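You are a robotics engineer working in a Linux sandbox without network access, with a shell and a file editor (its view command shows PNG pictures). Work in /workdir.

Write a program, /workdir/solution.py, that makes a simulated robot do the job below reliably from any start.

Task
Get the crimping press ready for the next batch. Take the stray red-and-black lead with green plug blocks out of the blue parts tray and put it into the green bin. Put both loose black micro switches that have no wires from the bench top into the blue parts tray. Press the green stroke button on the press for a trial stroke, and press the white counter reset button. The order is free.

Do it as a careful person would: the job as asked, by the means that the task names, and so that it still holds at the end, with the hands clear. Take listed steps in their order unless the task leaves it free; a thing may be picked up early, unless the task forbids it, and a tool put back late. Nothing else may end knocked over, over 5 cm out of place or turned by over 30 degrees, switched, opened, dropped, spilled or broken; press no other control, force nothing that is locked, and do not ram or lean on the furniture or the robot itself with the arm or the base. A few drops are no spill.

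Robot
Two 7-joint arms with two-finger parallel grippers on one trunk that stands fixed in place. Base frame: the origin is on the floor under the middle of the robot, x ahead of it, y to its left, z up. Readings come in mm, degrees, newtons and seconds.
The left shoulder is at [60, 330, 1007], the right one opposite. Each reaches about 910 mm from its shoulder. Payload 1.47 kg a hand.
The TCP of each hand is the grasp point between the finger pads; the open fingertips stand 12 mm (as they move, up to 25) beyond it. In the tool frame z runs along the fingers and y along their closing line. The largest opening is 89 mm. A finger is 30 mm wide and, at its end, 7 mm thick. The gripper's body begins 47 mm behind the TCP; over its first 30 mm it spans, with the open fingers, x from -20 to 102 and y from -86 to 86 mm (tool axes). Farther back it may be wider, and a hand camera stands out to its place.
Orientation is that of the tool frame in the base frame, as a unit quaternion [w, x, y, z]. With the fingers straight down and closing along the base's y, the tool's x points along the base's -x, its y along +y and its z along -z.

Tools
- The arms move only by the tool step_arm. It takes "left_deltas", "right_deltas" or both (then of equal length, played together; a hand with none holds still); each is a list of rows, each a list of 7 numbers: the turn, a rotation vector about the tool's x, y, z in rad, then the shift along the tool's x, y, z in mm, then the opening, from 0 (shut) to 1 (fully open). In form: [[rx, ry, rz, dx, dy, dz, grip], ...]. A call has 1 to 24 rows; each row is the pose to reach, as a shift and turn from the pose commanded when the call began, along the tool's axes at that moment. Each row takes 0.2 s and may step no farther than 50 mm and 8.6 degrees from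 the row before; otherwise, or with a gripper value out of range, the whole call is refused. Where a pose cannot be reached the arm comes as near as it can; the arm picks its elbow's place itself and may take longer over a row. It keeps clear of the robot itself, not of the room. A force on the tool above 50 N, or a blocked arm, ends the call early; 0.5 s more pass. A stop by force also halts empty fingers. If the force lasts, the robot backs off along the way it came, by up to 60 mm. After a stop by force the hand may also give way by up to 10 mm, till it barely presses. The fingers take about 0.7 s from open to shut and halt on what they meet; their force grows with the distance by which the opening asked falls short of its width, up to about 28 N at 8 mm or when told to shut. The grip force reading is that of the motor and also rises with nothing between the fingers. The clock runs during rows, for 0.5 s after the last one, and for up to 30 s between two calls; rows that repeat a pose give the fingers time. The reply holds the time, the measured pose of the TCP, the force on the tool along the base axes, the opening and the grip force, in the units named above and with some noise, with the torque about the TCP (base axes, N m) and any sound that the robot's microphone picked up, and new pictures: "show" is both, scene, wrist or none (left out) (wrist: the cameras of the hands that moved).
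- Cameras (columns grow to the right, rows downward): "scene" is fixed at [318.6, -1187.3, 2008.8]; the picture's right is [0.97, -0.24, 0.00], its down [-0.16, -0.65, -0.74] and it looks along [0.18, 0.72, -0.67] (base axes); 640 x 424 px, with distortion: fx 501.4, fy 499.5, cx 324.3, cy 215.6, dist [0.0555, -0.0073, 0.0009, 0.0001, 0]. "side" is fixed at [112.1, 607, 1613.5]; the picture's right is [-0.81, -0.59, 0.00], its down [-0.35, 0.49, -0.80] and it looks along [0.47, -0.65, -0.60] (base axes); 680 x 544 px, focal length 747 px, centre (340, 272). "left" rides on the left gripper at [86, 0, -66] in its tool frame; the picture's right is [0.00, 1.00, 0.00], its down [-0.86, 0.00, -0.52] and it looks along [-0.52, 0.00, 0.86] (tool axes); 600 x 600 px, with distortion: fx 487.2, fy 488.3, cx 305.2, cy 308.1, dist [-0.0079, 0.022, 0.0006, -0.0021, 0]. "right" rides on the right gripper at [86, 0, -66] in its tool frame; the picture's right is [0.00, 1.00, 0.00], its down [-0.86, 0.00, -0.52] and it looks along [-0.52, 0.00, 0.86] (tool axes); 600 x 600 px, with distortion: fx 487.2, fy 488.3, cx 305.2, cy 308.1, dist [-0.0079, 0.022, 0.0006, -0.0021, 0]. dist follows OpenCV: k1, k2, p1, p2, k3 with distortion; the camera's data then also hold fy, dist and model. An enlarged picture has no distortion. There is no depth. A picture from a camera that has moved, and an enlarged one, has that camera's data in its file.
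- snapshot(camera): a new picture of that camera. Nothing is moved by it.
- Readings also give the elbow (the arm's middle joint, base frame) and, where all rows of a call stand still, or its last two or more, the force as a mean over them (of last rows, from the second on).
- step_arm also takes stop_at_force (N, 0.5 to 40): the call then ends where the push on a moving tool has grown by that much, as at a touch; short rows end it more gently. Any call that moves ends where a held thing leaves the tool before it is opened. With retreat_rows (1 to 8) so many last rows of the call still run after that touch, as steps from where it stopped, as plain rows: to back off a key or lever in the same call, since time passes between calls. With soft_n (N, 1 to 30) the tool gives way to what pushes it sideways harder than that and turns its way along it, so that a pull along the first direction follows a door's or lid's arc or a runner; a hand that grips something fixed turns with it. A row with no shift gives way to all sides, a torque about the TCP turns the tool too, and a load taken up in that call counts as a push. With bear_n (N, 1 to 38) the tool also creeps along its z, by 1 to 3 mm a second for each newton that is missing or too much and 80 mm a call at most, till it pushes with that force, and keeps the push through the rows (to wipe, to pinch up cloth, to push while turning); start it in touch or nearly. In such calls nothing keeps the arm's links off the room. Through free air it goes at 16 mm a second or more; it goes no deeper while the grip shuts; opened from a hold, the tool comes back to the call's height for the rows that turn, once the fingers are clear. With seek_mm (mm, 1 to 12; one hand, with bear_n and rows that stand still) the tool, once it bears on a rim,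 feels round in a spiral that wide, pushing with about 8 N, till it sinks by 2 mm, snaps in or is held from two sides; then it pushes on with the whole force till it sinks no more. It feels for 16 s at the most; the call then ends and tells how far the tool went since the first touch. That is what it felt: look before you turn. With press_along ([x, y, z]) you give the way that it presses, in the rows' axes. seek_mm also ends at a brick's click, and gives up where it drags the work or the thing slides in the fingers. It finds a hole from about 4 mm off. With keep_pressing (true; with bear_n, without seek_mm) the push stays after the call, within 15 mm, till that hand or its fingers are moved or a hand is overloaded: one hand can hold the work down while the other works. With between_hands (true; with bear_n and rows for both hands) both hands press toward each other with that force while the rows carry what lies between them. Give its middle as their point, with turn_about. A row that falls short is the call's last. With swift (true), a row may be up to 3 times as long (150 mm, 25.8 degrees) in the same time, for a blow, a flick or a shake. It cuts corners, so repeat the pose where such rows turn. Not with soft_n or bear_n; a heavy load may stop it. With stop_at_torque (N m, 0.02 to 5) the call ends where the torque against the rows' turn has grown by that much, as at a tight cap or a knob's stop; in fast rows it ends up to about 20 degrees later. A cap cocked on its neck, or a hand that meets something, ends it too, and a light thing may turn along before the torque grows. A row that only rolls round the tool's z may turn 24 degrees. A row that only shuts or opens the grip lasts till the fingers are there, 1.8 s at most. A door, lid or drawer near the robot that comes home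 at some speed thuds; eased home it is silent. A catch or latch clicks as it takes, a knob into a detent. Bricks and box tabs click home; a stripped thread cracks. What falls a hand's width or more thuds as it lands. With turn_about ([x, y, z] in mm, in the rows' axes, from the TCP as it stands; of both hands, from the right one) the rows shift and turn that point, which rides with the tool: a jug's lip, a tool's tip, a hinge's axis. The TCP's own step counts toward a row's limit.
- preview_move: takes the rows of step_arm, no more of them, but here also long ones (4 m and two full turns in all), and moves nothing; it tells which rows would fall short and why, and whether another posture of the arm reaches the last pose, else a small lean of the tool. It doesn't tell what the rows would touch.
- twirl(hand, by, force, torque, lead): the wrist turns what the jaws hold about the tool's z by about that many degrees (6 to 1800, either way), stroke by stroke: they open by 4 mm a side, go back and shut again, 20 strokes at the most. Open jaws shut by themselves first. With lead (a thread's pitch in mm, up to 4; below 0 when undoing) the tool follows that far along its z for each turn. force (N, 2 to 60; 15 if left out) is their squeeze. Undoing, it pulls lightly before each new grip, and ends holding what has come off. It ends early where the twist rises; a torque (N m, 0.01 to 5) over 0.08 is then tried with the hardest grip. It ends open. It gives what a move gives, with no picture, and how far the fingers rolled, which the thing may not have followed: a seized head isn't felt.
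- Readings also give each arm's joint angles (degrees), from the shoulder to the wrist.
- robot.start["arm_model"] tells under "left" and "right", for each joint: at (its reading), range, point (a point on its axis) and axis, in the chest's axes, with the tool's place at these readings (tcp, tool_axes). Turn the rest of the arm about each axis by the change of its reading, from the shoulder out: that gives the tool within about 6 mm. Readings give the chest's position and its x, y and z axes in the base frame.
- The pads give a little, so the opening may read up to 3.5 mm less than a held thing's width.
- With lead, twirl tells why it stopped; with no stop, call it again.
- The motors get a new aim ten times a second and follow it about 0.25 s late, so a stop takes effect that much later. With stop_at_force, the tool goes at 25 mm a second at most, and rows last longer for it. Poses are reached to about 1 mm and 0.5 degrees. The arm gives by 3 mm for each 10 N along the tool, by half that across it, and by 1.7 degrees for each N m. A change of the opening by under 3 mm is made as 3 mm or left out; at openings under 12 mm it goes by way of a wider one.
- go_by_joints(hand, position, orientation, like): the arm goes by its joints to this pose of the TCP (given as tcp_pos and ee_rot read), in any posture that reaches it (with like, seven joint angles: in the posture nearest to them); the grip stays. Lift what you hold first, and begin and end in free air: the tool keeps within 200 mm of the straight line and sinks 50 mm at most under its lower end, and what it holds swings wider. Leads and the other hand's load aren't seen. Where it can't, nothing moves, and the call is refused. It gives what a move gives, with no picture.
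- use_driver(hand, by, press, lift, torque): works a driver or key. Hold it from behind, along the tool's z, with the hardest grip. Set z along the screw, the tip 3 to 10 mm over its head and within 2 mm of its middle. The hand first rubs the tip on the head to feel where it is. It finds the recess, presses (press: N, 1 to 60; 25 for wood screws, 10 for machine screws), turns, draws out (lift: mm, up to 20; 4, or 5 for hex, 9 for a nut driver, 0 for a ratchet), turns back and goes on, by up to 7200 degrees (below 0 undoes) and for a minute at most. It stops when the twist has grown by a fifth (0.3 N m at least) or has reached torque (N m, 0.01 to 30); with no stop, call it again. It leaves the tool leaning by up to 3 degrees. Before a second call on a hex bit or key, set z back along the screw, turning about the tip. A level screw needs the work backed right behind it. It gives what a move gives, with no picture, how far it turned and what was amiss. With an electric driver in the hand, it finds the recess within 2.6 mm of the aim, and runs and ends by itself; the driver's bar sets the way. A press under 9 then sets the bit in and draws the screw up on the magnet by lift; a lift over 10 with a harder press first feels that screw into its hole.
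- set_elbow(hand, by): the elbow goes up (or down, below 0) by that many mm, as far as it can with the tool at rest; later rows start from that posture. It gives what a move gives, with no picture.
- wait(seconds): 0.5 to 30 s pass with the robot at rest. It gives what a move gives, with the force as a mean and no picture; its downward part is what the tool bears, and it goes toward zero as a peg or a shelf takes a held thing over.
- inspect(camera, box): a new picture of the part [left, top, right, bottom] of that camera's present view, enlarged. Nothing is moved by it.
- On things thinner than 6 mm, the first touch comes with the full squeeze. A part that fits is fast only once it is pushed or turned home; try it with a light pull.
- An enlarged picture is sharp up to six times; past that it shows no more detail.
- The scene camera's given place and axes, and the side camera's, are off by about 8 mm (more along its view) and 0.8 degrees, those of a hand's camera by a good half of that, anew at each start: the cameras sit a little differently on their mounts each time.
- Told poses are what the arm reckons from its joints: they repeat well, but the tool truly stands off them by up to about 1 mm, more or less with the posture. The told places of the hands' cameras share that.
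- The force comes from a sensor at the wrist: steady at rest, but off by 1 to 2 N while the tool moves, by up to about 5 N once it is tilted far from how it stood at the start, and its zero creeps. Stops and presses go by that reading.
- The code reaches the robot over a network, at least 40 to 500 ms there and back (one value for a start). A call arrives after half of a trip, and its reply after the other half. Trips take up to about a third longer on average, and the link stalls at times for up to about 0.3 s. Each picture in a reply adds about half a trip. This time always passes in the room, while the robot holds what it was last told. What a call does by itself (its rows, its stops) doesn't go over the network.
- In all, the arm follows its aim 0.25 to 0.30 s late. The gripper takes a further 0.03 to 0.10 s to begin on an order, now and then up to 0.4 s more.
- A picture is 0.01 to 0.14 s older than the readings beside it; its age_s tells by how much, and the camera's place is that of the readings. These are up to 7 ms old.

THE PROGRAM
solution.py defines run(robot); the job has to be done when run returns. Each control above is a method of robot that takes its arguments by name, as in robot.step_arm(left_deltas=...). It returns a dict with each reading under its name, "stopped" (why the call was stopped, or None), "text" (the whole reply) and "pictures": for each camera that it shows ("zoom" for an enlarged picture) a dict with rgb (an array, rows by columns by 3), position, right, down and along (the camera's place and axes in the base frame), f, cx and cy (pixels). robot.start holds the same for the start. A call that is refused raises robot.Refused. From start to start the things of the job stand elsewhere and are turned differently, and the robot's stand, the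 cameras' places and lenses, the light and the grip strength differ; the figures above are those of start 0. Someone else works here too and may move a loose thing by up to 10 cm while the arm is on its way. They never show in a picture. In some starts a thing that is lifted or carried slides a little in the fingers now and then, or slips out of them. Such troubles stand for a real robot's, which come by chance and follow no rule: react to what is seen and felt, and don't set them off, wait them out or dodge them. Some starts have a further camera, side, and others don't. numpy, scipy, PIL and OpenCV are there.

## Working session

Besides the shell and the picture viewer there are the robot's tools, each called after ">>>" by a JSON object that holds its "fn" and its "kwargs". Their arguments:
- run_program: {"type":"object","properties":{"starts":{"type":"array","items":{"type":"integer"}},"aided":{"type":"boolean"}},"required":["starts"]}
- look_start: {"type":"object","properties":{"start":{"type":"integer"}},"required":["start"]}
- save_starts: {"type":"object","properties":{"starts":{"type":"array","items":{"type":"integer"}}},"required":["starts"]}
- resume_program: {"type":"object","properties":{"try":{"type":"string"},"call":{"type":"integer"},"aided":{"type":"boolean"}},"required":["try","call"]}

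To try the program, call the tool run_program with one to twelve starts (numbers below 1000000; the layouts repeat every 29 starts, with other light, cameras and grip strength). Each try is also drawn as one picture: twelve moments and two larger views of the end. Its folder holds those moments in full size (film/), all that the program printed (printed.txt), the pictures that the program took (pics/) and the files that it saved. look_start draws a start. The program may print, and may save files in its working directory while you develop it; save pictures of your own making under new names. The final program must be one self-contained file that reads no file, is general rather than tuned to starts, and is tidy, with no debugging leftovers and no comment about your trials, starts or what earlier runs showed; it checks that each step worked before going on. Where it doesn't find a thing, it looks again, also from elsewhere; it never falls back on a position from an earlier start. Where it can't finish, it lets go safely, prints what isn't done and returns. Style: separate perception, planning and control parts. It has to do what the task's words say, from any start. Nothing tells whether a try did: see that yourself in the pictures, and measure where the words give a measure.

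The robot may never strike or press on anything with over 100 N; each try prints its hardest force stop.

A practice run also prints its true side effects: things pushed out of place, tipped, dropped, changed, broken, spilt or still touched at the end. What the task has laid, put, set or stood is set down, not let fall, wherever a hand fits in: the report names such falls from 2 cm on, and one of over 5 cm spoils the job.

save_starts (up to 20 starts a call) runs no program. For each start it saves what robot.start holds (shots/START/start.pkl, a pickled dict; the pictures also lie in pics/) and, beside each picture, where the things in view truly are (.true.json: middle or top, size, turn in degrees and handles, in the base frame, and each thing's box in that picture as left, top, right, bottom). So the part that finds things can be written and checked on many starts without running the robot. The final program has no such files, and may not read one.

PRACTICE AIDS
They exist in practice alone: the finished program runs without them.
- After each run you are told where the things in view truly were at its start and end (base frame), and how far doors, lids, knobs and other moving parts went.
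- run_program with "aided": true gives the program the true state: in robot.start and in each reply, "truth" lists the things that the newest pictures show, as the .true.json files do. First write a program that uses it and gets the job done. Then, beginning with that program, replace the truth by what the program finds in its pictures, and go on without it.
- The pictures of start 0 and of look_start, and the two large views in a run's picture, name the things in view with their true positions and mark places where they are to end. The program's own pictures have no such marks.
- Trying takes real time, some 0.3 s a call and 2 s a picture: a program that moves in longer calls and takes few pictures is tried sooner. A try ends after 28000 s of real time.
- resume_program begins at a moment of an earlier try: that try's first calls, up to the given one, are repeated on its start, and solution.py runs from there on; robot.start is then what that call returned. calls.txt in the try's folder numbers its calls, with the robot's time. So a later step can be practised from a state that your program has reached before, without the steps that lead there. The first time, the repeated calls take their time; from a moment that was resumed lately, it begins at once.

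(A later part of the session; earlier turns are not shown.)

```bash
cd /workdir && sed -n 945,1440p solution.py
```

```text
@dataclass
class Lead:
    """A lead, placed by the ferrite in its middle, whose axis is the model's x."""
    ferrite: Placement
    likeness: float
    outline: np.ndarray          # points of its red wire and plugs

    @property
    def hanging(self):
        """Its points, both as it lies and with its ends drooping."""
        droop = np.sum((self.outline - self.ferrite.origin) ** 2, axis=1) / 300
        return np.vstack([self.outline, self.outline - np.outer(droop, UP)])


def is_red_wire(rgb):
    """A thin wire pales in blur and glare, so where one is expected a faint red is enough."""
    return purity(rgb, 0) > 0.22


def ferrite_scores(edges, red, pitch, yaw):
    """How much each cell of a plan looks like the middle of a ferrite that lies along `yaw`:
    edges along the axis between two end faces, and red wire at both ends."""
    along, across, _ = np.moveaxis(Plan(np.zeros(3), 24, pitch).points @ turned_about_z(yaw), -1, 0)
    past_end, across = np.abs(along) - FERRITE_LENGTH / 2, np.abs(across)
    lengthwise = -(edges @ np.float32([np.cos(2 * yaw), np.sin(2 * yaw)]))
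    ends = [averaged(red, (side * along > 0) & (np.abs(past_end - 3) < 3) & (across < 6)) for side in (1, -1)]
    return np.minimum(np.minimum(*ends) / 0.22, 1) * (
        averaged(lengthwise, (past_end < -2) & (across < FERRITE_RADIUS + 1.5))
        - 0.4 * averaged(lengthwise, (np.abs(past_end) < 1.5) & (across < FERRITE_RADIUS))
        - 0.6 * averaged(red, (past_end < -2) & (across < 4)))


def lead_outline(view, ferrite):
    """Points of the red wire and the green plugs that hang together with a ferrite."""
    plan = Plan(ferrite, 120, 1.0)
    rgb = view.laid_out(plan)
    coloured = (is_red_wire(rgb) | is_plug(rgb)) & (view.sees(plan.points) > 0)
    _, labels = cv2.connectedComponents(cv2.dilate(coloured.astype(np.uint8), plan.disc(34)))
    return np.vstack([ferrite, plan.points[coloured & (labels == labels[plan.middle, plan.middle])][::5]])


def leads_near(view, centre, reach):
    """The leads whose ferrites lie around `centre` and at its height, the plainest first."""
    plan = Plan(centre, reach + 24, 0.8)
    rgb, seen = view.laid_out(plan), view.sees(plan.points)
    edges, red = edge_field(rgb, 0.6) * seen[..., None], is_red_wire(rgb) * seen
    best = np.max([ferrite_scores(edges, red, plan.pitch, yaw) for yaw in rad(np.arange(0, 180, 6))], axis=0)
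    peaks = (best > 0.42) & (best >= cv2.dilate(best, plan.disc(40)))
    grain = averaged(edges, plan.disc(15))
    leads = [Lead(Placement(point, yaw_of(-direction) / 2), score, lead_outline(view, point))
             for point, direction, score in zip(plan.points[peaks], grain[peaks], best[peaks])]
    return sorted(leads, key=lambda lead: -lead.likeness)


def lead_again(view, lead):
    """The lead as the view from over it places it, or None if it is gone or turned."""
    return next((again for again in leads_near(view, lead.ferrite.origin, 12)
                 if abs(np.sin(again.ferrite.yaw - lead.ferrite.yaw)) < 0.25), None)


def is_ferrite(view, spot):
    """Whether what lies at a spot on the bench is a lead's ferrite."""
    centre = spot + FERRITE_RADIUS * UP
    return any(np.linalg.norm(lead.ferrite.origin - centre) < 12 for lead in leads_near(view, centre, 14))


def leads_in(view, cell, height=None):
    """All leads in a picture, taken to rest on what is under them or to be at a height over the bench."""
    leads = []
    for pixel, _, _ in blobs(cv2.dilate((is_red(view.rgb) & ~view.hidden).astype(np.uint8), np.ones((15, 15))), 700):
        centre = (cell.resting_place(view, pixel, FERRITE_RADIUS) if height is None
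                  else view.on_level(pixel, cell.level + height))
        if cell.is_near_work(centre):
            leads += leads_near(view, centre, 70)
    return leads


def bench_leads(views, cell):
    """The places of the ferrites that lie outside the containers."""
    places = [lead.ferrite.origin for view in views for lead in leads_in(view, cell)]
    return [place for place in places if cell.holder(place) is None]


def stray_ferrite(views, cell, others, heights):
    """The place of the ferrite that is none of the `others`, or None. It is looked for at each
    of the heights, and counts as resting unless the views together place it higher, as on a rim."""
    seen = [(view, lead, height) for view, height in product(views, heights) for lead in leads_in(view, cell, height)
            if all(off_ray(view, lead.ferrite.origin, other) > 20 for other in others)]
    seen.sort(key=lambda sighting: -sighting[1].likeness)
    agreed = []
    for (view_a, a, _), (view_b, b, _) in combinations(seen, 2):
        if unit(a.ferrite.origin - view_a.origin) @ unit(b.ferrite.origin - view_b.origin) < np.cos(rad(15)):
            point, _ = triangulate([view_a, view_b], [a.ferrite.origin, b.ferrite.origin])
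            witnesses = {view for view, lead, _ in seen if off_ray(view, lead.ferrite.origin, point) < 3}
            agreed.append((len(witnesses), point))
    support, point = max(agreed, key=lambda option: option[0], default=(0, None))
    if support >= 2 and point[2] < cell.level + BIN.height + 30:
        resting = cell.floor_under(point) + FERRITE_RADIUS
        return point if point[2] > resting + 12 else at_height(point, resting)
    return next((lead.ferrite.origin for _, lead, height in seen if height is None), None)


def lies_in_bin(view, placement):
    """Whether a view from over the bin shows a lead's red wire at about its whole length on the
    floor, and none of it high on the walls."""
    pixels = np.argwhere(is_red_wire(view.rgb) & ~view.hidden)[:, ::-1]
    red = view.on_level(pixels, placement.origin[2] + BIN.floor + FERRITE_RADIUS)
    low, high = (red[BIN.holds(placement, red, margin)] for margin in (-8.0, -15.0))
    if len(low) < 60 or len(high) > len(low) + 4:
        return False
    return 2 * cv2.minEnclosingCircle(low[:, :2].astype(np.float32))[1] > 0.72 * RED_WIRE_SPAN


# ======================================================================================
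# Planning: routes and viewpoints
# ======================================================================================

@lru_cache(maxsize=None)
def hand_points(opening):
    """Points all over the hand's surface, in the tool frame."""
    points = []
    for box in finger_boxes(opening) + HAND_BODY:
        axes = [np.linspace(a, b, int(abs(b - a) / 10) + 2) for a, b in np.transpose(box)]
        grid = np.stack(np.meshgrid(*axes), -1).reshape(-1, 3)
        points.append(grid[np.any(np.isclose(grid, box[0]) | np.isclose(grid, box[1]), axis=1)])
    return np.vstack(points)


def distance_to(obstacles, points):
    """From each point to the nearest obstacle; obstacles are (placement, boxes) pairs."""
    nearest = np.full(len(points), np.inf)
    for placement, boxes in obstacles:
        local = placement.to_local(points)
        for box in boxes:
            outside = np.abs(local - box.mean(0)) - np.abs(box[1] - box[0]) / 2
            signed = np.linalg.norm(np.maximum(outside, 0), axis=1) + np.minimum(outside.max(1), 0)
            nearest = np.minimum(nearest, signed)
    return nearest


@dataclass
class Reach:
    """What one arm can get to. Its wrist rolls to either side of `rest_roll`, which is
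    counted from the line between the shoulder and the tool."""
    shoulder: np.ndarray
    rest_roll: float

    def bearing(self, position):
        return yaw_of(position - self.shoulder)

    def roll(self, pose):
        return wrap(pose.yaw - self.bearing(pose.position) - self.rest_roll)

    def wrist(self, pose):
        along = pose.axes[:, 2]
        behind = pose.position - WRIST_BEHIND_TOOL * along
        home = self.shoulder - behind
        return behind + WRIST_OFFSET * unit(home - (home @ along) * along)

    def stretches_to(self, pose, slack=0.0):
        return np.linalg.norm(self.wrist(pose) - self.shoulder) < WRIST_REACH + slack

    def allows(self, pose):
        return abs(self.roll(pose)) < ROLL_LIMIT and self.stretches_to(pose)

    def between(self, start, goal, stride, turn=rad(7.0)):
        """Evenly spaced poses up to `goal`, which roll the way that the wrist can."""
        swing = self.roll(goal) - self.roll(start) + self.bearing(goal.position) - self.bearing(start.position)
        shift, tilt = goal.position - start.position, goal.lean - start.lean
        count = max(1, int(np.ceil(max(np.linalg.norm(shift) / stride, (abs(swing) + np.linalg.norm(tilt)) / turn))))
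        return [Pose(start.position + share * shift, start.yaw + share * swing, start.lean + share * tilt)
                for share in np.arange(1, count + 1) / count]


NO_LOAD = np.zeros((0, 3))


class Planner:
    """Finds routes and viewpoints for one arm among obstacles."""

    def __init__(self, reach, obstacles):
        self.reach, self.obstacles = reach, obstacles

    def clearance(self, pose, opening, load=NO_LOAD):
        """Of the hand, the wrist and a load given as points in the tool frame."""
        points = np.vstack([hand_points(int(np.ceil(opening))), load]) @ pose.axes.T + pose.position
        wrist = self.reach.wrist(pose)
        forearm = np.array([wrist, wrist + 100 * unit(self.reach.shoulder + 200 * UP - wrist)])
        return min(distance_to(self.obstacles, points).min(), distance_to(self.obstacles, forearm).min() - 65)

    def is_free(self, poses, opening, margin, load=NO_LOAD):
        path = [pose for start, goal in zip(poses, poses[1:]) for pose in self.reach.between(start, goal, 20, rad(10))]
        return (all(self.reach.stretches_to(pose, slack=3.0) for pose in path)
                and all(self.clearance(pose, opening, load) >= margin for pose in path))

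    def within_reach(self, pose):
        """The pose drawn toward the shoulder, as little as the arm needs."""
        inward = -heading(self.reach.bearing(pose.position))
        while not self.reach.stretches_to(pose) and np.linalg.norm((pose.position - self.reach.shoulder)[:2]) > 300:
            pose = pose.shifted(10 * inward)
        return pose

    def route(self, start, goal, opening, load=NO_LOAD):
        """Poses that lead from `start` to `goal`: straight, else raised, else drawn in as well."""
        room = min(self.clearance(pose, opening, load) for pose in (start, goal)) - 2
        top = max(start.position[2], goal.position[2])
        for margin in sorted({min(room, 25.0), min(room, 12.0)}, reverse=True):
            if self.is_free([start, goal], opening, margin, load):
                return [goal]
            for draw_in, rise in product((0, 40, 100, 180), (0, 15, 40, 80, 140)):
                via = [self.within_reach(replace(pose, position=at_height(pose.position, top + rise)
                                                 - draw_in * heading(self.reach.bearing(pose.position))))
                       for pose in (start, goal)]
                if self.is_free([start, *via, goal], opening, margin, load):
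                    return [*via, goal]
        return None

    def obstruction(self, pose, target):
        """How far obstacles stand between the hand's camera and the things around a target: 0 to 1."""
        line = target + np.linspace(0.06, 0.6, 14)[:, None] * (pose.position + pose.axes @ CAMERA_ON_TOOL - target)
        return np.clip(1 - distance_to(self.obstacles, line).min() / 18, 0.0, 1.0)

    def has_sight(self, pose, target):
        return self.obstruction(pose, target) == 0

    def viewpoint(self, target, yaw, tilt, distance):
        """A free pose whose camera looks at `target` from about the given side, tilt and distance."""
        outward, options = heading(self.reach.bearing(target)), []
        for turn, nod, stretch, scale in product(rad([0, 20, -20, 40, -40, 70, -70, 110, -110, 160]), rad([0, -12]),
                                                 rad([0, 8, 16, 24]), (1.0, 0.88, 0.76)):
            lean = (CAMERA_SQUINT - tilt - nod) * heading(yaw + turn) + stretch * outward
            pose = viewing(target, yaw + turn, lean, distance * scale)
            if self.reach.allows(pose):
                hidden = self.obstruction(pose, target)
                options.append((abs(turn) + 2 * (abs(nod) + stretch + 1 - scale) + 3 * (hidden > 0) + 6 * hidden, pose))
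        return cheapest(options, lambda pose: self.clearance(pose, FULL_OPENING) > 35)


def cheapest(options, is_possible):
    """The possible one of (cost, choice) pairs that costs least, or None."""
    return next((choice for _, choice in sorted(options, key=lambda option: option[0]) if is_possible(choice)), None)


def viewing(target, yaw, lean, distance):
    """The pose whose camera has `target` in the middle of its picture."""
    pose = Pose(target, yaw, lean)
    sight = np.array([-np.sin(CAMERA_SQUINT), 0.0, np.cos(CAMERA_SQUINT)])
    return pose.shifted(-pose.axes @ (distance * sight + CAMERA_ON_TOOL))


# ======================================================================================
# Planning: grasps and set-downs
# ======================================================================================

HOVER = 60.0                         # how far back the hand takes its last look before a grasp
OVER_BIN = BIN.height + 55.0         # how far over their floors the hand enters the containers
OVER_TRAY = TRAY.height - TRAY.floor + 28.0
HEAP_MARGIN = 66.0                   # from the tray's rim to where the heap bears what is set on it


@dataclass
class Grasp:
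    """The pose at which the fingertips touch down, their opening, and the thing's width."""
    pose: Pose
    opening: float
    width: float


def touching_down(pose, opening, z):
    """The pose moved along the fingers until their lowest corner is at height `z`."""
    axes = pose.axes
    reach = np.abs(axes[2, :2]) @ [FINGER_HALF_WIDTH, opening / 2 + FINGER_THICKNESS]
    lowest = pose.position[2] + tip_length(opening) * axes[2, 2] - reach
    return pose.backed((lowest - z) / axes[2, 2])


def bite(grasp, point):
    """How far the fingertips reach past a point."""
    return tip_length(grasp.opening) - (point - grasp.pose.position) @ grasp.pose.axes[:, 2]


def hold(grasp, points):
    """How far the pads reach down over the points that they meet first, on the side where that is less."""
    local = (points - grasp.pose.position) @ grasp.pose.axes
    depth = (tip_length(grasp.opening) - local[:, 2]) * (np.abs(local[:, 0]) < FINGER_HALF_WIDTH - 1.5)
    return min(depth[across > across.max() - 1.0].max() for across in (local[:, 1], -local[:, 1]))


def can_approach(planner, grasp, margin):
    poses = [grasp.pose.backed(distance) for distance in (0.0, HOVER / 2, HOVER)]
    return (all(planner.reach.allows(pose) for pose in poses)
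            and all(planner.clearance(pose, grasp.opening) > margin for pose in poses))


def leaning(yaw, pitch, roll):
    return pitch * heading(yaw) + roll * heading(yaw + np.pi / 2)


def plan_lead_grasp(planner, lead):
    """Across the ferrite, as upright as reach and walls allow."""
    centre, options = lead.ferrite.origin, []
    pitches, rolls = rad(np.arange(-24, 25, 4)), rad(np.arange(-26, 27, 2))
    for flip, pitch, roll, rise in product((0.0, np.pi), pitches, rolls, (0, 4)):
        yaw = lead.ferrite.yaw + flip
        pose = Pose(centre, yaw, leaning(yaw, pitch, roll))
        pose = pose.shifted(np.clip(20 * pitch, -4, 4) * pose.axes[:, 0])
        grasp = Grasp(touching_down(pose, 27.0, centre[2] - FERRITE_RADIUS + rise), 27.0, 2 * FERRITE_RADIUS + 2)
        options.append((0.3 * abs(planner.reach.roll(pose)) - bite(grasp, centre), grasp))
    grasps = (cheapest(options, lambda grasp: can_approach(planner, grasp, margin)) for margin in (10.0, 1.0))
    return next(filter(None, grasps), None)


def plan_drawing_nearer(planner, cell, lead, grasp):
    """At full stretch the hand leans, and gets only a shallow hold on the lead. In that case, the
    shift over the tray's heap that brings the lead nearest to the arm; else None."""
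    if abs(grasp.pose.axes[2, 1]) < np.sin(rad(18)) or cell.holder(lead.ferrite.origin) is not TRAY:
        return None
    placement, outward, options = cell.places[TRAY], heading(planner.reach.bearing(lead.ferrite.origin)), []
    for x, y in product(np.linspace(-100, 100, 21), np.linspace(-70, 70, 15)):
        shift = at_height(placement.to_base([x, y, 0.0]) - lead.ferrite.origin, 0.0)
        if shift @ outward < -25 and TRAY.holds(placement, lead.outline + shift, margin=32).all():
            options.append((shift @ outward, shift))
    return cheapest(options, lambda shift: planner.clearance(grasp.pose.shifted(shift), grasp.opening) > 10)


def plan_switch_grasp(planner, switch, clutter, level, failed):
    """On two faces of the body if there is room for that. Grasps like the `failed` ones cost more."""
    points, options = switch.points, []
    crowding = 0.2 if switch.stands_on_edge else 1.0      # on edge, it rises above the clutter
    for turn, gap, slide in product(rad(np.arange(0, 360, 15)), (6.0, 3.5), (0.0, 5.0, -5.0, 10.0, -10.0)):
        yaw = switch.yaw + turn
        along, across = heading(yaw), heading(yaw + np.pi / 2)
        spread = (points - switch.centre) @ across
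        opening = np.ptp(spread) + 2 * gap
        middle = switch.centre + (spread.max() + spread.min()) / 2 * across + slide * along
        x, y = np.meshgrid(np.linspace(-1, 1, 17) * FINGER_HALF_WIDTH,
                           opening / 2 + np.arange(1 - gap, FINGER_THICKNESS + 0.1, 1.5))
        swept = middle + np.outer([x, x], along) + np.outer([y, -y], across)
        cost = (4 * abs(np.sin(turn)) + 4 * abs(np.sin(2 * turn)) + 0.4 * (6 - gap) + 0.015 * slide ** 2
                + crowding * clutter.cost(swept) + 0.3 * abs(planner.reach.roll(Pose(middle, yaw)))
                + 1.5 * (not planner.has_sight(Pose(middle + (HOVER + 20) * UP, yaw), switch.centre))
                + 4 * sum(abs(np.sin(yaw - other.pose.yaw)) < 0.2 for other in failed))
        for pitch, roll in product(rad([0, 8, -8, 16, -16, 24, -24, 30, -30]), rad([0, 5, -5])):
            pose = touching_down(Pose(middle, yaw, leaning(yaw, pitch, roll)), opening, level)
            grasp = Grasp(pose, opening, np.ptp(spread))
            depth = bite(grasp, switch.centre)
            if depth > -2.0:
                shallow = 0.8 * max(3.3 - depth, 0) + 2.5 * max(4.0 - hold(grasp, points), 0)
                options += [(cost + shallow + 3 * (abs(pitch) + abs(roll)) + tight, (grasp, margin))
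                            for margin, tight in ((8.0, 0), (3.0, 5))]
    found = cheapest(options, lambda option: can_approach(planner, *option))
    return found and found[0]


def plan_into_bin(planner, cell, opening, load):
    """The pose on the bin's floor that leaves the hand and the lead the most room."""
    placement, options = cell.places[BIN], []
    for flip, turn, pitch, x, y in product((0.0, np.pi), rad(np.arange(-18, 19, 6)), rad([0, 6, -6, 12, -12]),
                                           (0, 8, -8, 16, -16), (0, 2, -2)):
        yaw = placement.yaw + flip + turn
        pose = Pose(placement.to_base([x, y, BIN.floor]), yaw, leaning(yaw, pitch, 0.0))
        pose = touching_down(pose, opening, cell.level + BIN.floor)
        if planner.reach.allows(pose) and planner.reach.allows(pose.shifted(OVER_BIN * UP)):
            room = np.array(BIN.inside) - np.abs(placement.to_local(load @ pose.axes.T + pose.position)[:, :2])
            hand = planner.clearance(pose, opening)
            options.append((-2 * min(hand, 12.0) - min(room.min(), 12.0) + 8 * abs(pitch)
                            + 0.3 * abs(planner.reach.roll(pose)), (pose, hand)))
    found = cheapest(options, lambda option: option[1] > 2.0)
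    return found and found[0]


def plan_into_tray(planner, cell, start, opening, taken):
    """A near pose on the heap, well off the press and the `taken` points, and if it can be, off the heap's edge."""
    placement, options = cell.places[TRAY], []
    for x, y, turn, lean in product(np.linspace(-110, 110, 9), np.linspace(-60, 60, 5),
                                    rad([0, 45, -45, 90, -90]), rad([0, 8, 16, 24])):
        spot = placement.to_base([x, y, TRAY.floor])
        if all(np.linalg.norm((spot - point)[:2]) > 50 for point in taken):
            pose = Pose(spot, start.yaw + turn, lean * heading(planner.reach.bearing(spot)))
            outlying = max(abs(x) - 83, 0) + max(abs(y) - 30, 0)
            options.append((np.linalg.norm(spot - start.position) + 3 * outlying + 60 * abs(turn) + 500 * lean,
                            touching_down(pose, opening, spot[2])))
    return cheapest(options, lambda pose: planner.reach.allows(pose.shifted(OVER_TRAY * UP))
                    and planner.clearance(pose, opening) > 15
                    and planner.clearance(pose.shifted(2 * OVER_TRAY * UP), opening) > 45)


# ======================================================================================
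# Control: an arm
# ======================================================================================

class Arm:
    """One arm: straight and guarded moves, its gripper and its camera."""

    def __init__(self, robot, side, rest_roll):
        self.robot, self.side = robot, side
        start = robot.start
        shoulder = np.array(start["arm_model"][side]["point"][0]) @ np.array(start["chest axes"])
        self.reach = Reach(shoulder + start["chest position"], rest_roll)
        self.mount = np.zeros(6)
        self.opening = FULL_OPENING
        self._read(start)

    def _read(self, reply):
        axes = Rotation.from_quat(np.roll(reply[f"{self.side}_ee_rot"], -1)).as_matrix()
        self.pose = Pose.from_axes(reply[f"{self.side}_tcp_pos"], axes)
        self.joints = reply[f"{self.side}_joint angles"]
        self.width = reply[f"{self.side}_gripper_width"]
        self.force = np.array(reply[f"{self.side}_contact_force"])
        self.stopped = reply["stopped"]
        self.heard = str(reply.get("heard", ""))

    def _play(self, poses, openings=None, **options):
        axes = self.pose.axes
        rows = [[*Rotation.from_matrix(axes.T @ pose.axes).as_rotvec(),
                 *((pose.position - self.pose.position) @ axes), opening / FULL_OPENING]
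                for pose, opening in zip(poses, openings or [self.opening] * len(poses))]
        self._read(self.robot.step_arm(**{f"{self.side}_deltas": np.array(rows).tolist()}, **options))

    def miss(self, pose):
        turn = Rotation.from_matrix(self.pose.axes.T @ pose.axes).magnitude()
        return max(np.linalg.norm(pose.position - self.pose.position), 100 * turn)

    def move(self, goal, stride=45.0, tolerance=6.0):
        """Go straight to a pose. False if the move was stopped or fell short."""
        for _ in range(3):
            while len(poses := self.reach.between(self.pose, goal, stride)) > 22:
                self._play(poses[:22])
                if self.stopped or self.miss(poses[21]) > 25:
                    return False
            self._play(poses)
            if self.stopped or self.miss(goal) <= tolerance:
                break
        return not self.stopped and self.miss(goal) < 6.0

    def feel(self, goal, force, stride=2.0):
        """Go slowly toward a pose. True if something was met on the way, or a load was lost."""
        poses = self.reach.between(self.pose, goal, stride)
        for first in range(0, len(poses), 24):
            self._play(poses[first:first + 24], stop_at_force=force)
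            if self.stopped:
                return True
        return False

    def touch(self, goal, rise, stride=1.2):
        """Feel toward a pose, then ease off until the tool is `rise` clear of what it met."""
        way, unloaded = unit(goal.position - self.pose.position), self.force
        if self.feel(goal, 2.5, stride):
            self.nudge(-way * (rise + GIVE * max((unloaded - self.force) @ way, 0.0)))

    @property
    def is_empty(self):
        return self.width < 3.0 or "left the tool" in (self.stopped or "")

    def nudge(self, shift):
        """Shift the aim by a little, whatever holds the tool back, and let the force settle."""
        self._play([self.pose.shifted(shift)] * 3)

    def set_opening(self, opening):
        self.opening = float(np.clip(opening, 0.0, FULL_OPENING))
        self._play([self.pose] * 3)

    def grip(self, width):
        """Shut the fingers on a thing of about that width, by small steps until they are on it."""
        openings = [*np.arange(self.opening - 3.2, max(width - 4.0, 0.0), -3.2), 0.0, 0.0, 0.0]
        self.opening = 0.0
        self._play([self.pose] * len(openings), openings)

    @property
    def twist(self):
        """Of the upper arm. It builds up over straight moves, and uses up the shoulder's range."""
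        return rad(abs(self.joints[2]))

    def untwist(self):
        """Go by the joints to the rest posture, with the tool ending where it is."""
        orientation = np.roll(Rotation.from_matrix(self.pose.axes).as_quat(), 1)
        with suppress(self.robot.Refused):
            self._read(self.robot.go_by_joints(hand=self.side, position=self.pose.position.tolist(),
                                               orientation=orientation.tolist(), like=REST_POSTURE))

    def look(self):
        picture = self.robot.snapshot(camera=self.side)["pictures"][self.side]
        view = View(picture, self.mount)
        view.hidden = hand_mask(view, self.pose, self.width)
        return view

    def zoom(self, view, point, half_width):
        """An enlarged picture around a point. `view` must have been taken from the present pose."""
        half = view.focal[0] * half_width / ((point - view.origin) @ view.axes[:, 2])
        half = int(np.clip(half, 50, view.size.min() / 2))
        centre = np.clip(np.round(view.project(point)), half, view.size - half).astype(int)
        box = [*(centre - half).tolist(), *(centre + half).tolist()]
        close = View(self.robot.inspect(camera=self.side, box=box)["pictures"]["zoom"], self.mount)
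        close.hidden = hand_mask(close, self.pose, self.width, margin=20)
        return close
```

```bash
cd /workdir && sed -n 1440,1949p solution.py
```

```text
# ======================================================================================
# Control: the press's buttons
# ======================================================================================

class Unfinished(Exception):
    """A step could not be done."""


class PressJob:
    """Finds the panel with the left hand and presses its two buttons."""

    STANDOFF = 45.0

    def __init__(self, robot):
        self.arm = Arm(robot, "left", rest_roll=np.pi)
        self.panel = None

    @staticmethod
    def _facing(position, pitch, turn=0.0, roll=0.0):
        """Fingers ahead, `pitch` below level, with the camera under them."""
        return Pose(np.asarray(position, float), np.pi + turn + roll, (np.pi / 2 - pitch) * heading(turn))

    def _go(self, pose, **options):
        if not self.arm.move(pose, **options):
            raise Unfinished("the left arm could not get to its pose")

    def _search(self):
        """Look ahead from one place after another; yields rough places of the stroke button."""
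        shoulder = self.arm.reach.shoulder
        for y, z in ((-60, 175), (-170, 175), (70, 175), (-60, 100), (-60, 250)):
            self.arm.move(self._facing(shoulder + [280, y, z], rad(31)))
            found = controls_in(self.arm.look())
            if found is not None:
                yield found[0]

    def find_panel(self):
        for rough in self._search():
            pictures = [self.arm.look().picture]
            x = self.arm.pose.position[0]
            for y, z, turn, roll in ((-45, 50, 12, -20), (95, 50, -15, -25), (25, 110, 0, 10)):
                position = [x + 25, rough[1] + y, rough[2] + z]
                self.arm.move(self._facing(position, rad(31 + (z - 50) / 4), rad(turn), rad(roll)))
                pictures.append(self.arm.look().picture)
            self.arm.mount, _ = calibrate(pictures, heading(0.0))
            self.panel = locate_panel([View(picture, self.arm.mount) for picture in pictures])
            if self.panel is not None:
                return
        raise Unfinished("the press's panel was not found")

    def _before(self, button, distance):
        """The pose with the shut fingertips at a distance in front of a button's face."""
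        pose = self._facing(button, 0.0, self.panel.press.yaw)
        return pose.backed(BUTTON_HEIGHT + tip_length(0.0) + distance)

    def _read_counter(self):
        self._go(self._before(self.panel.stroke + 5 * UP, 80.0))
        return counter_digits(self.arm.look(), self.panel)

    def _push(self, button):
        """Touch a button and push it home by small steps. True if it clicked."""
        arm = self.arm
        self._go(self._before(button, self.STANDOFF))
        self._go(self._before(button, 12.0), stride=15.0, tolerance=1.5)
        inward, unloaded = arm.pose.axes[:, 2], arm.force
        arm.feel(self._before(button, -10.0), force=1.5, stride=1.0)
        clicked, limit = False, 42.0
        for _ in range(24):
            push = (unloaded - arm.force) @ inward
            if "click" in arm.heard and not clicked:
                clicked, limit = True, min(limit, push + 5.0)
            if push > limit:
                break
            arm.nudge(inward)
        self._go(self._before(button, self.STANDOFF), stride=15.0)
        return clicked

    def trial_stroke(self):
        self.arm.set_opening(0.0)
        before = self._read_counter()
        for _ in range(3):
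            clicked = self._push(self.panel.stroke)
            if counter_changed(before, self._read_counter()) or clicked:
                return
        raise Unfinished("the trial stroke did not happen")

    def reset_counter(self):
        for _ in range(3):
            clicked = self._push(self.panel.reset)
            if counter_is_zero(self._read_counter()) or clicked:
                return
        raise Unfinished("the counter was not reset")

    def park(self):
        shoulder, position = self.arm.reach.shoulder, self.arm.pose.position
        self.arm.move(self._facing([shoulder[0] + 290, position[1], shoulder[2] + 175], rad(35)))
        self.arm.move(self._facing(shoulder + [230, 110, 200], rad(55)))


# ======================================================================================
# Control: the lead and the switches
# ======================================================================================

class Setback(Exception):
    """An attempt failed in a way that a fresh look may mend."""


class Slip(Setback):
    """The load left the fingers."""


class Snag(Setback):
    """The load held on to the bench."""


@dataclass
class Load:
    """What the hand holds: its points in the tool frame, and the pose at which it was taken."""
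    points: np.ndarray
    taken_at: Pose


class BenchJob:
    """Moves the lead and the switches with the right hand."""

    ATTEMPTS = 7
    # Points on the bench in the press's frame, with the camera's side and tilt in degrees.
    SURVEY = ((-110, -320, 130, 22), (-70, -480, 90, 25), (-20, -330, -5, 25), (20, -300, -100, 22),
              (-80, -700, -100, 24), (-60, -670, -10, 22), (-80, -700, 120, 24))

    def __init__(self, robot, press):
        self.arm = Arm(robot, "right", rest_roll=0.0)
        self.cell = Cell(press, press.origin[2] - PRESS_HEIGHT)
        self.calibrated = False
        self.views = []              # of the last survey; emptied when things may have changed
        self.spots = None            # places from that survey that may hold a loose switch
        self.first_views = []        # of the first survey
        self.other_leads = None      # the ferrites of the leads that belong on the bench
        self.set_down = []           # where switches were put into the tray
        self.left_over_tray = 0      # switches that left the hand there in a setback
        self.missed = []             # where the look from over a thing did not show it
        self.tied = []               # where switches did not come free
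        self.empty_searches = 0
        self.failed_grasps = []
        self.load = None

    @property
    def planner(self):
        return Planner(self.arm.reach, self.cell.obstacles)

    # ---- moving and looking

    def _travel(self, pose):
        load = self.load.points if self.load else NO_LOAD
        route = pose and self.planner.route(self.arm.pose, pose, self.arm.opening, load)
        if not route:
            raise Setback("there is no free way")
        for step in route:
            arrived = self.arm.move(step)
            self._check_load()
            if not arrived:
                raise Setback("the arm fell short")

    def _rest(self):
        self._travel(Pose(self.arm.reach.shoulder + REST_PLACE, 0.0))
        if self.arm.twist > rad(8):
            self.arm.untwist()

    def _go(self, pose):
        """Travel to a pose, by way of the rest posture if the arm is twisted and the hand is empty."""
        if pose and self.arm.twist > rad(35) and not self.load:
            with suppress(Setback):
                self._rest()
        self._travel(pose)

    def _check_load(self):
        if self.load and self.arm.is_empty:
            self.load = None
            raise Slip("it slipped out of the fingers")

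    def _look_at(self, target, yaw, tilt, distance):
        self._go(self.planner.viewpoint(target, yaw, tilt, distance))
        return self.arm.look()

    def _survey(self, turn=0.0):
        """Look over the bench from all sides, and find the tray and the bin."""
        self.arm.set_opening(FULL_OPENING)
        with suppress(Setback):
            self._rest()
        views = []
        for x, y, yaw, tilt in self.SURVEY:
            with suppress(Setback):
                views.append(self._look_at(self.cell.bench.to_base([x, y, 0.0]), rad(yaw) + turn, rad(tilt), 490))
        if not self.calibrated:
            self.arm.mount, details = calibrate([view.picture for view in views], -UP)
            level = bench_level(details, self.cell.level)
            self.calibrated, self.cell.level = level is not None, level or self.cell.level
            views = [view.remounted(self.arm.mount) for view in views]
        for model in (TRAY, BIN):
            placement = find_container(views, model, self.cell.level)
            if placement is None:
                raise Setback("the tray or the bin was not found")
            self.cell.places[model] = placement
        self.views, self.spots, self.first_views = views, None, self.first_views or views

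    def _find_again(self, model):
        """Look past the load at a container, from one side after another. How far it has moved."""
        known = self.cell.places[model]
        middle = known.to_base([0.0, 0.0, model.height / 2])
        roll = self.arm.reach.roll(self.arm.pose)
        for side in sorted(rad([100, 30, -30, -100]), key=lambda side: abs(side - roll)):
            yaw = self.arm.reach.bearing(middle) + side
            view = self._look_at(middle - 45 * heading(yaw), yaw, rad(20), 470)
            placement = find_container([view], model, self.cell.level)
            if placement is not None:
                self.cell.places[model] = placement
                return np.linalg.norm(placement.origin - known.origin)
        raise Setback("the tray or the bin was not found")

    # ---- picking up and setting down

    def _hover(self, grasp):
        if grasp is None:
            raise Setback("there is no room for a grasp")
        self.arm.set_opening(grasp.opening)
        self._go(grasp.pose.backed(HOVER))
        return self.arm.look()

    def _latest(self, sighting, again, place):
        """The sighting from over a thing. Without one the thing has been moved, unless it was
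        missed there before and then found again: in that case the earlier sighting stands."""
        if again is None and all(np.linalg.norm(place - other) > 10 for other in self.missed):
            self.missed.append(place)
            raise Setback("it has moved")
        return again or sighting

    def _take(self, grasp, points, rise):
        """Feel down to the support, come up by `rise`, shut the fingers on the thing with these points, and lift."""
        arm = self.arm
        if not arm.move(grasp.pose.backed(18.0), stride=15.0, tolerance=0.8):
            raise Setback("the way down was blocked")
        arm.touch(grasp.pose.backed(-14.0), rise)
        if abs(grasp.pose.axes[2, 1]) > 0.14:        # one finger is lower: closer together, they get deeper
            arm.set_opening(grasp.width + 2.0)
            arm.touch(arm.pose.backed(-6.0), 0.0, stride=0.6)
        arm.grip(grasp.width)
        if arm.is_empty or arm.width > grasp.width + 4:
            raise Setback("the grasp missed")
        self.load = Load((points - grasp.pose.position) @ grasp.pose.axes, arm.pose)
        snagged = arm.feel(arm.pose.backed(14.0), force=5.0)
        self._check_load()
        if snagged or not arm.move(grasp.pose.backed(HOVER), stride=15.0):
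            self._check_load()
            raise Snag("it does not come free")

    def _release(self, above):
        self.arm.set_opening(self.arm.width + 6.0)
        self.load = None
        self.arm.feel(self.arm.pose.backed(10.0), force=6.0)
        self.arm.move(above, stride=20.0)

    def _put(self, model, plan, height, slack=14.0):
        """Carry the load over a container, make sure that it still stands there, and set the load down.
        `plan` gives the pose for that, and is told where the way down was blocked over `slack` short of it.
        Returns the load's new place, and the view from over it that was taken before."""
        arm, blocked, confirmed = self.arm, [], False
        for _ in range(4):
            pose = plan(blocked)
            if pose is None:
                raise Setback("there is no room to set it down")
            above = pose.shifted(height * UP)
            self._go(above)
            view = arm.look()
            if confirmed or is_still_there(view, model, self.cell.places[model]):
                arm.move(above, tolerance=0.8)
                if not arm.feel(pose.shifted(16 * UP), force=6.0, stride=5.0):
                    arm.touch(pose.shifted(-12 * UP), 0.0)
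                self._check_load()
                if arm.pose.position[2] < pose.position[2] + slack:
                    place = arm.pose.position + arm.pose.axes @ self.load.points.mean(0)
                    self._release(above)
                    return place, view
                blocked.append(pose.position)
                arm.move(above, stride=20.0)
            confirmed = self._find_again(model) < model.play
        raise Setback("the way into the container was blocked")

    def _is_over_tray(self, margin):
        return TRAY.holds(self.cell.places[TRAY], self.arm.pose.position, margin)

    def _lower_load(self):
        """Over the heap in the tray, straight down. From elsewhere back to where it was taken, if there is a way."""
        arm, source = self.arm, self.load.taken_at
        with suppress(Setback):
            if arm.miss(source) > HOVER + 10 and not self._is_over_tray(HEAP_MARGIN):
                self._travel(source.backed(HOVER))
        below = replace(arm.pose, position=at_height(arm.pose.position, self.cell.level))
        if not arm.is_empty:
            arm.touch(source.backed(-14.0) if arm.miss(source) <= HOVER + 10 else below, 0.0, stride=3.0)

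    def _back_off(self):
        """Set down whatever is held, and lift the hand clear."""
        arm = self.arm
        if self.load:
            self._lower_load()
        if arm.opening == 0.0:
            arm.set_opening(arm.width + 6.0)
        self.load = None
        if arm.pose.position[2] < self.cell.level + BIN.height + 70:
            arm.move(arm.pose.backed(25.0), stride=15.0)
            top = at_height(arm.pose.position, self.cell.level + BIN.height + 90)
            arm.move(self.planner.within_reach(replace(arm.pose, position=top)), stride=20.0)

    def _persist(self, step, name):
        """Try a step until it works, with a new survey after each setback, refused call or failed fit."""
        for attempt in range(self.ATTEMPTS):
            try:
                if not self.views:
                    self._survey(rad((0, 25, -25)[attempt % 3]))
                return step(attempt)
            except (Setback, self.arm.robot.Refused, ValueError, IndexError, cv2.error) as setback:
                print(f"{name}: {setback}")
                self._back_off()
                self.views = []
        raise Unfinished(f"gave up after {self.ATTEMPTS} attempts")

    # ---- the lead

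    def _lead_is_in_bin(self):
        placement = self.cell.places[BIN]
        self.arm.set_opening(FULL_OPENING)
        side = self.arm.reach.bearing(placement.origin)
        return lies_in_bin(self._look_at(placement.origin, side, 0.0, 440), placement)

    def _look_for_lead(self, place, reach, attempt):
        """A close look at a place, from a side that changes with the attempt."""
        self.arm.set_opening(FULL_OPENING)
        side = self.arm.reach.bearing(place) + rad((120, -120, 60)[attempt % 3])
        leads = leads_near(self._look_at(place, side, rad(15), 380), place, reach)
        for lead in leads:
            if all(np.linalg.norm(lead.ferrite.origin - other) > 25 for other in self.other_leads):
                return lead
        raise Setback("the lead was not found")

    def _find_lead(self, attempt):
        """From the survey, else by a look into the tray. Once dropped, it may hang on a rim."""
        if self.other_leads is None:
            self.other_leads = bench_leads(self.views, self.cell)
        place = stray_ferrite(self.views, self.cell, self.other_leads, (None, 45, 90, 135) if attempt else (None,))
        if place is not None:
            return self._look_for_lead(place, 25, attempt)
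        heap = self.cell.places[TRAY].to_base([0.0, 0.0, TRAY.floor + FERRITE_RADIUS])
        return self._look_for_lead(heap, TRAY.inside[0], attempt)

    def _take_lead(self, lead):
        view = self._hover(plan_lead_grasp(self.planner, lead))
        lead = replace(lead, ferrite=self._latest(lead, lead_again(view, lead), lead.ferrite.origin).ferrite)
        grasp = plan_lead_grasp(self.planner, lead)
        if grasp is None or self.arm.miss(grasp.pose.backed(HOVER)) > 25:
            self._hover(grasp)
        self._take(grasp, lead.hanging, rise=0.3)
        return grasp

    def _move_lead(self, attempt):
        if attempt and self._lead_is_in_bin():
            print("The lead has come to lie in the bin.")
            return
        lead = self._find_lead(attempt)
        grasp = self._take_lead(lead)
        shift = plan_drawing_nearer(self.planner, self.cell, lead, grasp)
        if shift is not None:
            nearer = grasp.pose.shifted(shift)
            self._put(TRAY, lambda _: nearer, OVER_TRAY)
            self._take_lead(self._look_for_lead(lead.ferrite.origin + shift, 25, attempt))
        self._put(BIN, lambda _: plan_into_bin(self.planner, self.cell, self.arm.width + 6, self.load.points), OVER_BIN)
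        if not self._lead_is_in_bin():
            raise Setback("it does not lie wholly in the bin")

    def move_lead(self):
        self._persist(self._move_lead, "lead")

    # ---- the switches

    def _shows_well(self, view, spot):
        sight = view.origin - spot
        return (np.linalg.norm(sight) < 460 and unit(sight)[2] > 0.78 and self.planner.has_sight(self.arm.pose, spot)
                and view.sees(Plan(spot, 40, 20).points).all())

    def _look_closely(self, spot, side):
        """A view of a spot from a side of the arm's line to it, or None if the hand can't get there."""
        with suppress(Setback):
            return self._look_at(spot, self.arm.reach.bearing(spot) + side, rad(22), 360)
        return None

    def _candidates_at(self, view, spot, reach):
        """The switches around a spot that may be loose, the likeliest first, each with its enlarged picture."""
        close, found = self.cell.bench_view(self.arm.zoom(view, spot, 62)), []
        for switch in switches_near(close, spot, reach):
            switch.is_new = has_arrived(switch, self.cell.level, self.first_views, self.views)
            if (switch.may_be_loose and all(np.linalg.norm(switch.centre - place) > 12 for place in self.tied)
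                    and not is_ferrite(close, at_height(switch.centre, self.cell.level))):
                found.append((switch, close))
        return sorted(found, key=lambda sighting: -(sighting[0].is_new + sighting[0].is_bare))

    def _confirmed(self, switch, close):
        """Look at a candidate from further sides. Its plainest sighting if it proves loose, else None."""
        found, spot = [(switch, close)], at_height(switch.centre, self.cell.level)
        for side in np.copysign(1.0, self.arm.reach.roll(self.arm.pose)) * rad([-80, -135, -25, 30, 135]):
            view = self._look_closely(spot, side)
            if view is None or any(np.linalg.norm(view.origin - earlier.origin) < 40 for _, earlier in found):
                continue
            again = [seen for seen in self._candidates_at(view, spot, switch.leeway) if seen[0].agrees_with(switch)]
            if not again:
                break
            found.append(again[0])
            if is_loose([seen for seen, _ in found]):
                return best_sighting(found, self.cell.level)
        return None

    def _find_loose_switch(self, attempt):
        """Enlarge one spot after another until a switch proves to have no wires."""
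        if self.spots is None:
            self.spots = busy_spots(self.views, self.cell)
        self.arm.set_opening(FULL_OPENING)
        view = None
        while self.spots:
            spot = self.spots.pop(0)
            if view is None or not self._shows_well(view, spot):
                view = self._look_closely(spot, rad((90, -90, 0)[attempt % 3]))
            for candidate in self._candidates_at(view, spot, 20) if view else []:
                view, found = None, self._confirmed(*candidate)
                if found:
                    return found
        return None

    def _carry_switch(self, switch, close):
        clutter = Clutter(close, switch, self.cell.level)
        grasp = plan_switch_grasp(self.planner, switch, clutter, self.cell.level, self.failed_grasps)
        seen = self._latest(switch, switch_again(self._hover(grasp), switch, self.cell), switch.centre)
        self.failed_grasps.append(grasp)
        self._take(replace(grasp, pose=grasp.pose.shifted(seen.centre - switch.centre)), seen.points, rise=0.8)
        self.failed_grasps = []

        def plan(blocked):
            return plan_into_tray(self.planner, self.cell, self.arm.pose, self.arm.width + 6, self.set_down + blocked)

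        place, before = self._put(TRAY, plan, OVER_TRAY, slack=30.0)     # turned in the fingers, it may stick out
        if not has_appeared(before, self.arm.look(), place):
            raise Slip("it does not show where it was set down")
        self.set_down.append(place)

    def _move_switch(self, attempt):
        found = self._find_loose_switch(attempt)
        if found is None:
            self.empty_searches, self.tied = self.empty_searches + 1, []
            if self.left_over_tray and (self.empty_searches >= 2 or attempt == self.ATTEMPTS - 1):
                self.left_over_tray -= 1
                print("A switch left the hand over the tray and was not found on the bench: it is taken to be in.")
                return
            raise Setback("no loose switch was found")
        self.empty_searches = 0
        try:
            self._carry_switch(*found)
        except Snag:
            self.tied.append(found[0].centre)
            raise
        except Setback as setback:
            if self.load and self._is_over_tray(HEAP_MARGIN) or isinstance(setback, Slip) and self._is_over_tray(-20):
                self.left_over_tray += 1
                self.set_down.append(self.arm.pose.position)
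            raise

    def move_switch(self):
        self._persist(self._move_switch, "switch")

    def park(self):
        self._back_off()
        with suppress(Setback):
            self._rest()


# ======================================================================================
# The whole job
# ======================================================================================

def run(robot):
    undone = []

    def do(step, name):
        try:
            step()
        except (Unfinished, robot.Refused) as reason:
            undone.append(name)
            print(f"Not done: {name} ({reason})")

    press = PressJob(robot)
    do(press.find_panel, "finding the press, and with it the whole job")
    if press.panel is not None:
        do(press.trial_stroke, "the trial stroke")
        do(press.reset_counter, "the counter reset")
    do(press.park, "parking the left hand")
    if press.panel is not None:
        bench = BenchJob(robot, press.panel.press)
        do(bench.move_lead, "the lead into the bin")
        do(bench.move_switch, "the first switch into the tray")
        do(bench.move_switch, "the second switch into the tray")
        do(bench.park, "parking the right hand")
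    if not undone:
        print("The press is ready.")
```

```bash
cd /workdir; ls runs | sed 's/.*_start//' | sort -n | uniq | tail -20 | tr '\n' ' '
```

```text
221 222 224 225 227 230 233 234 236 237 239 240 243 246 248 252 253 254 269 275 
```

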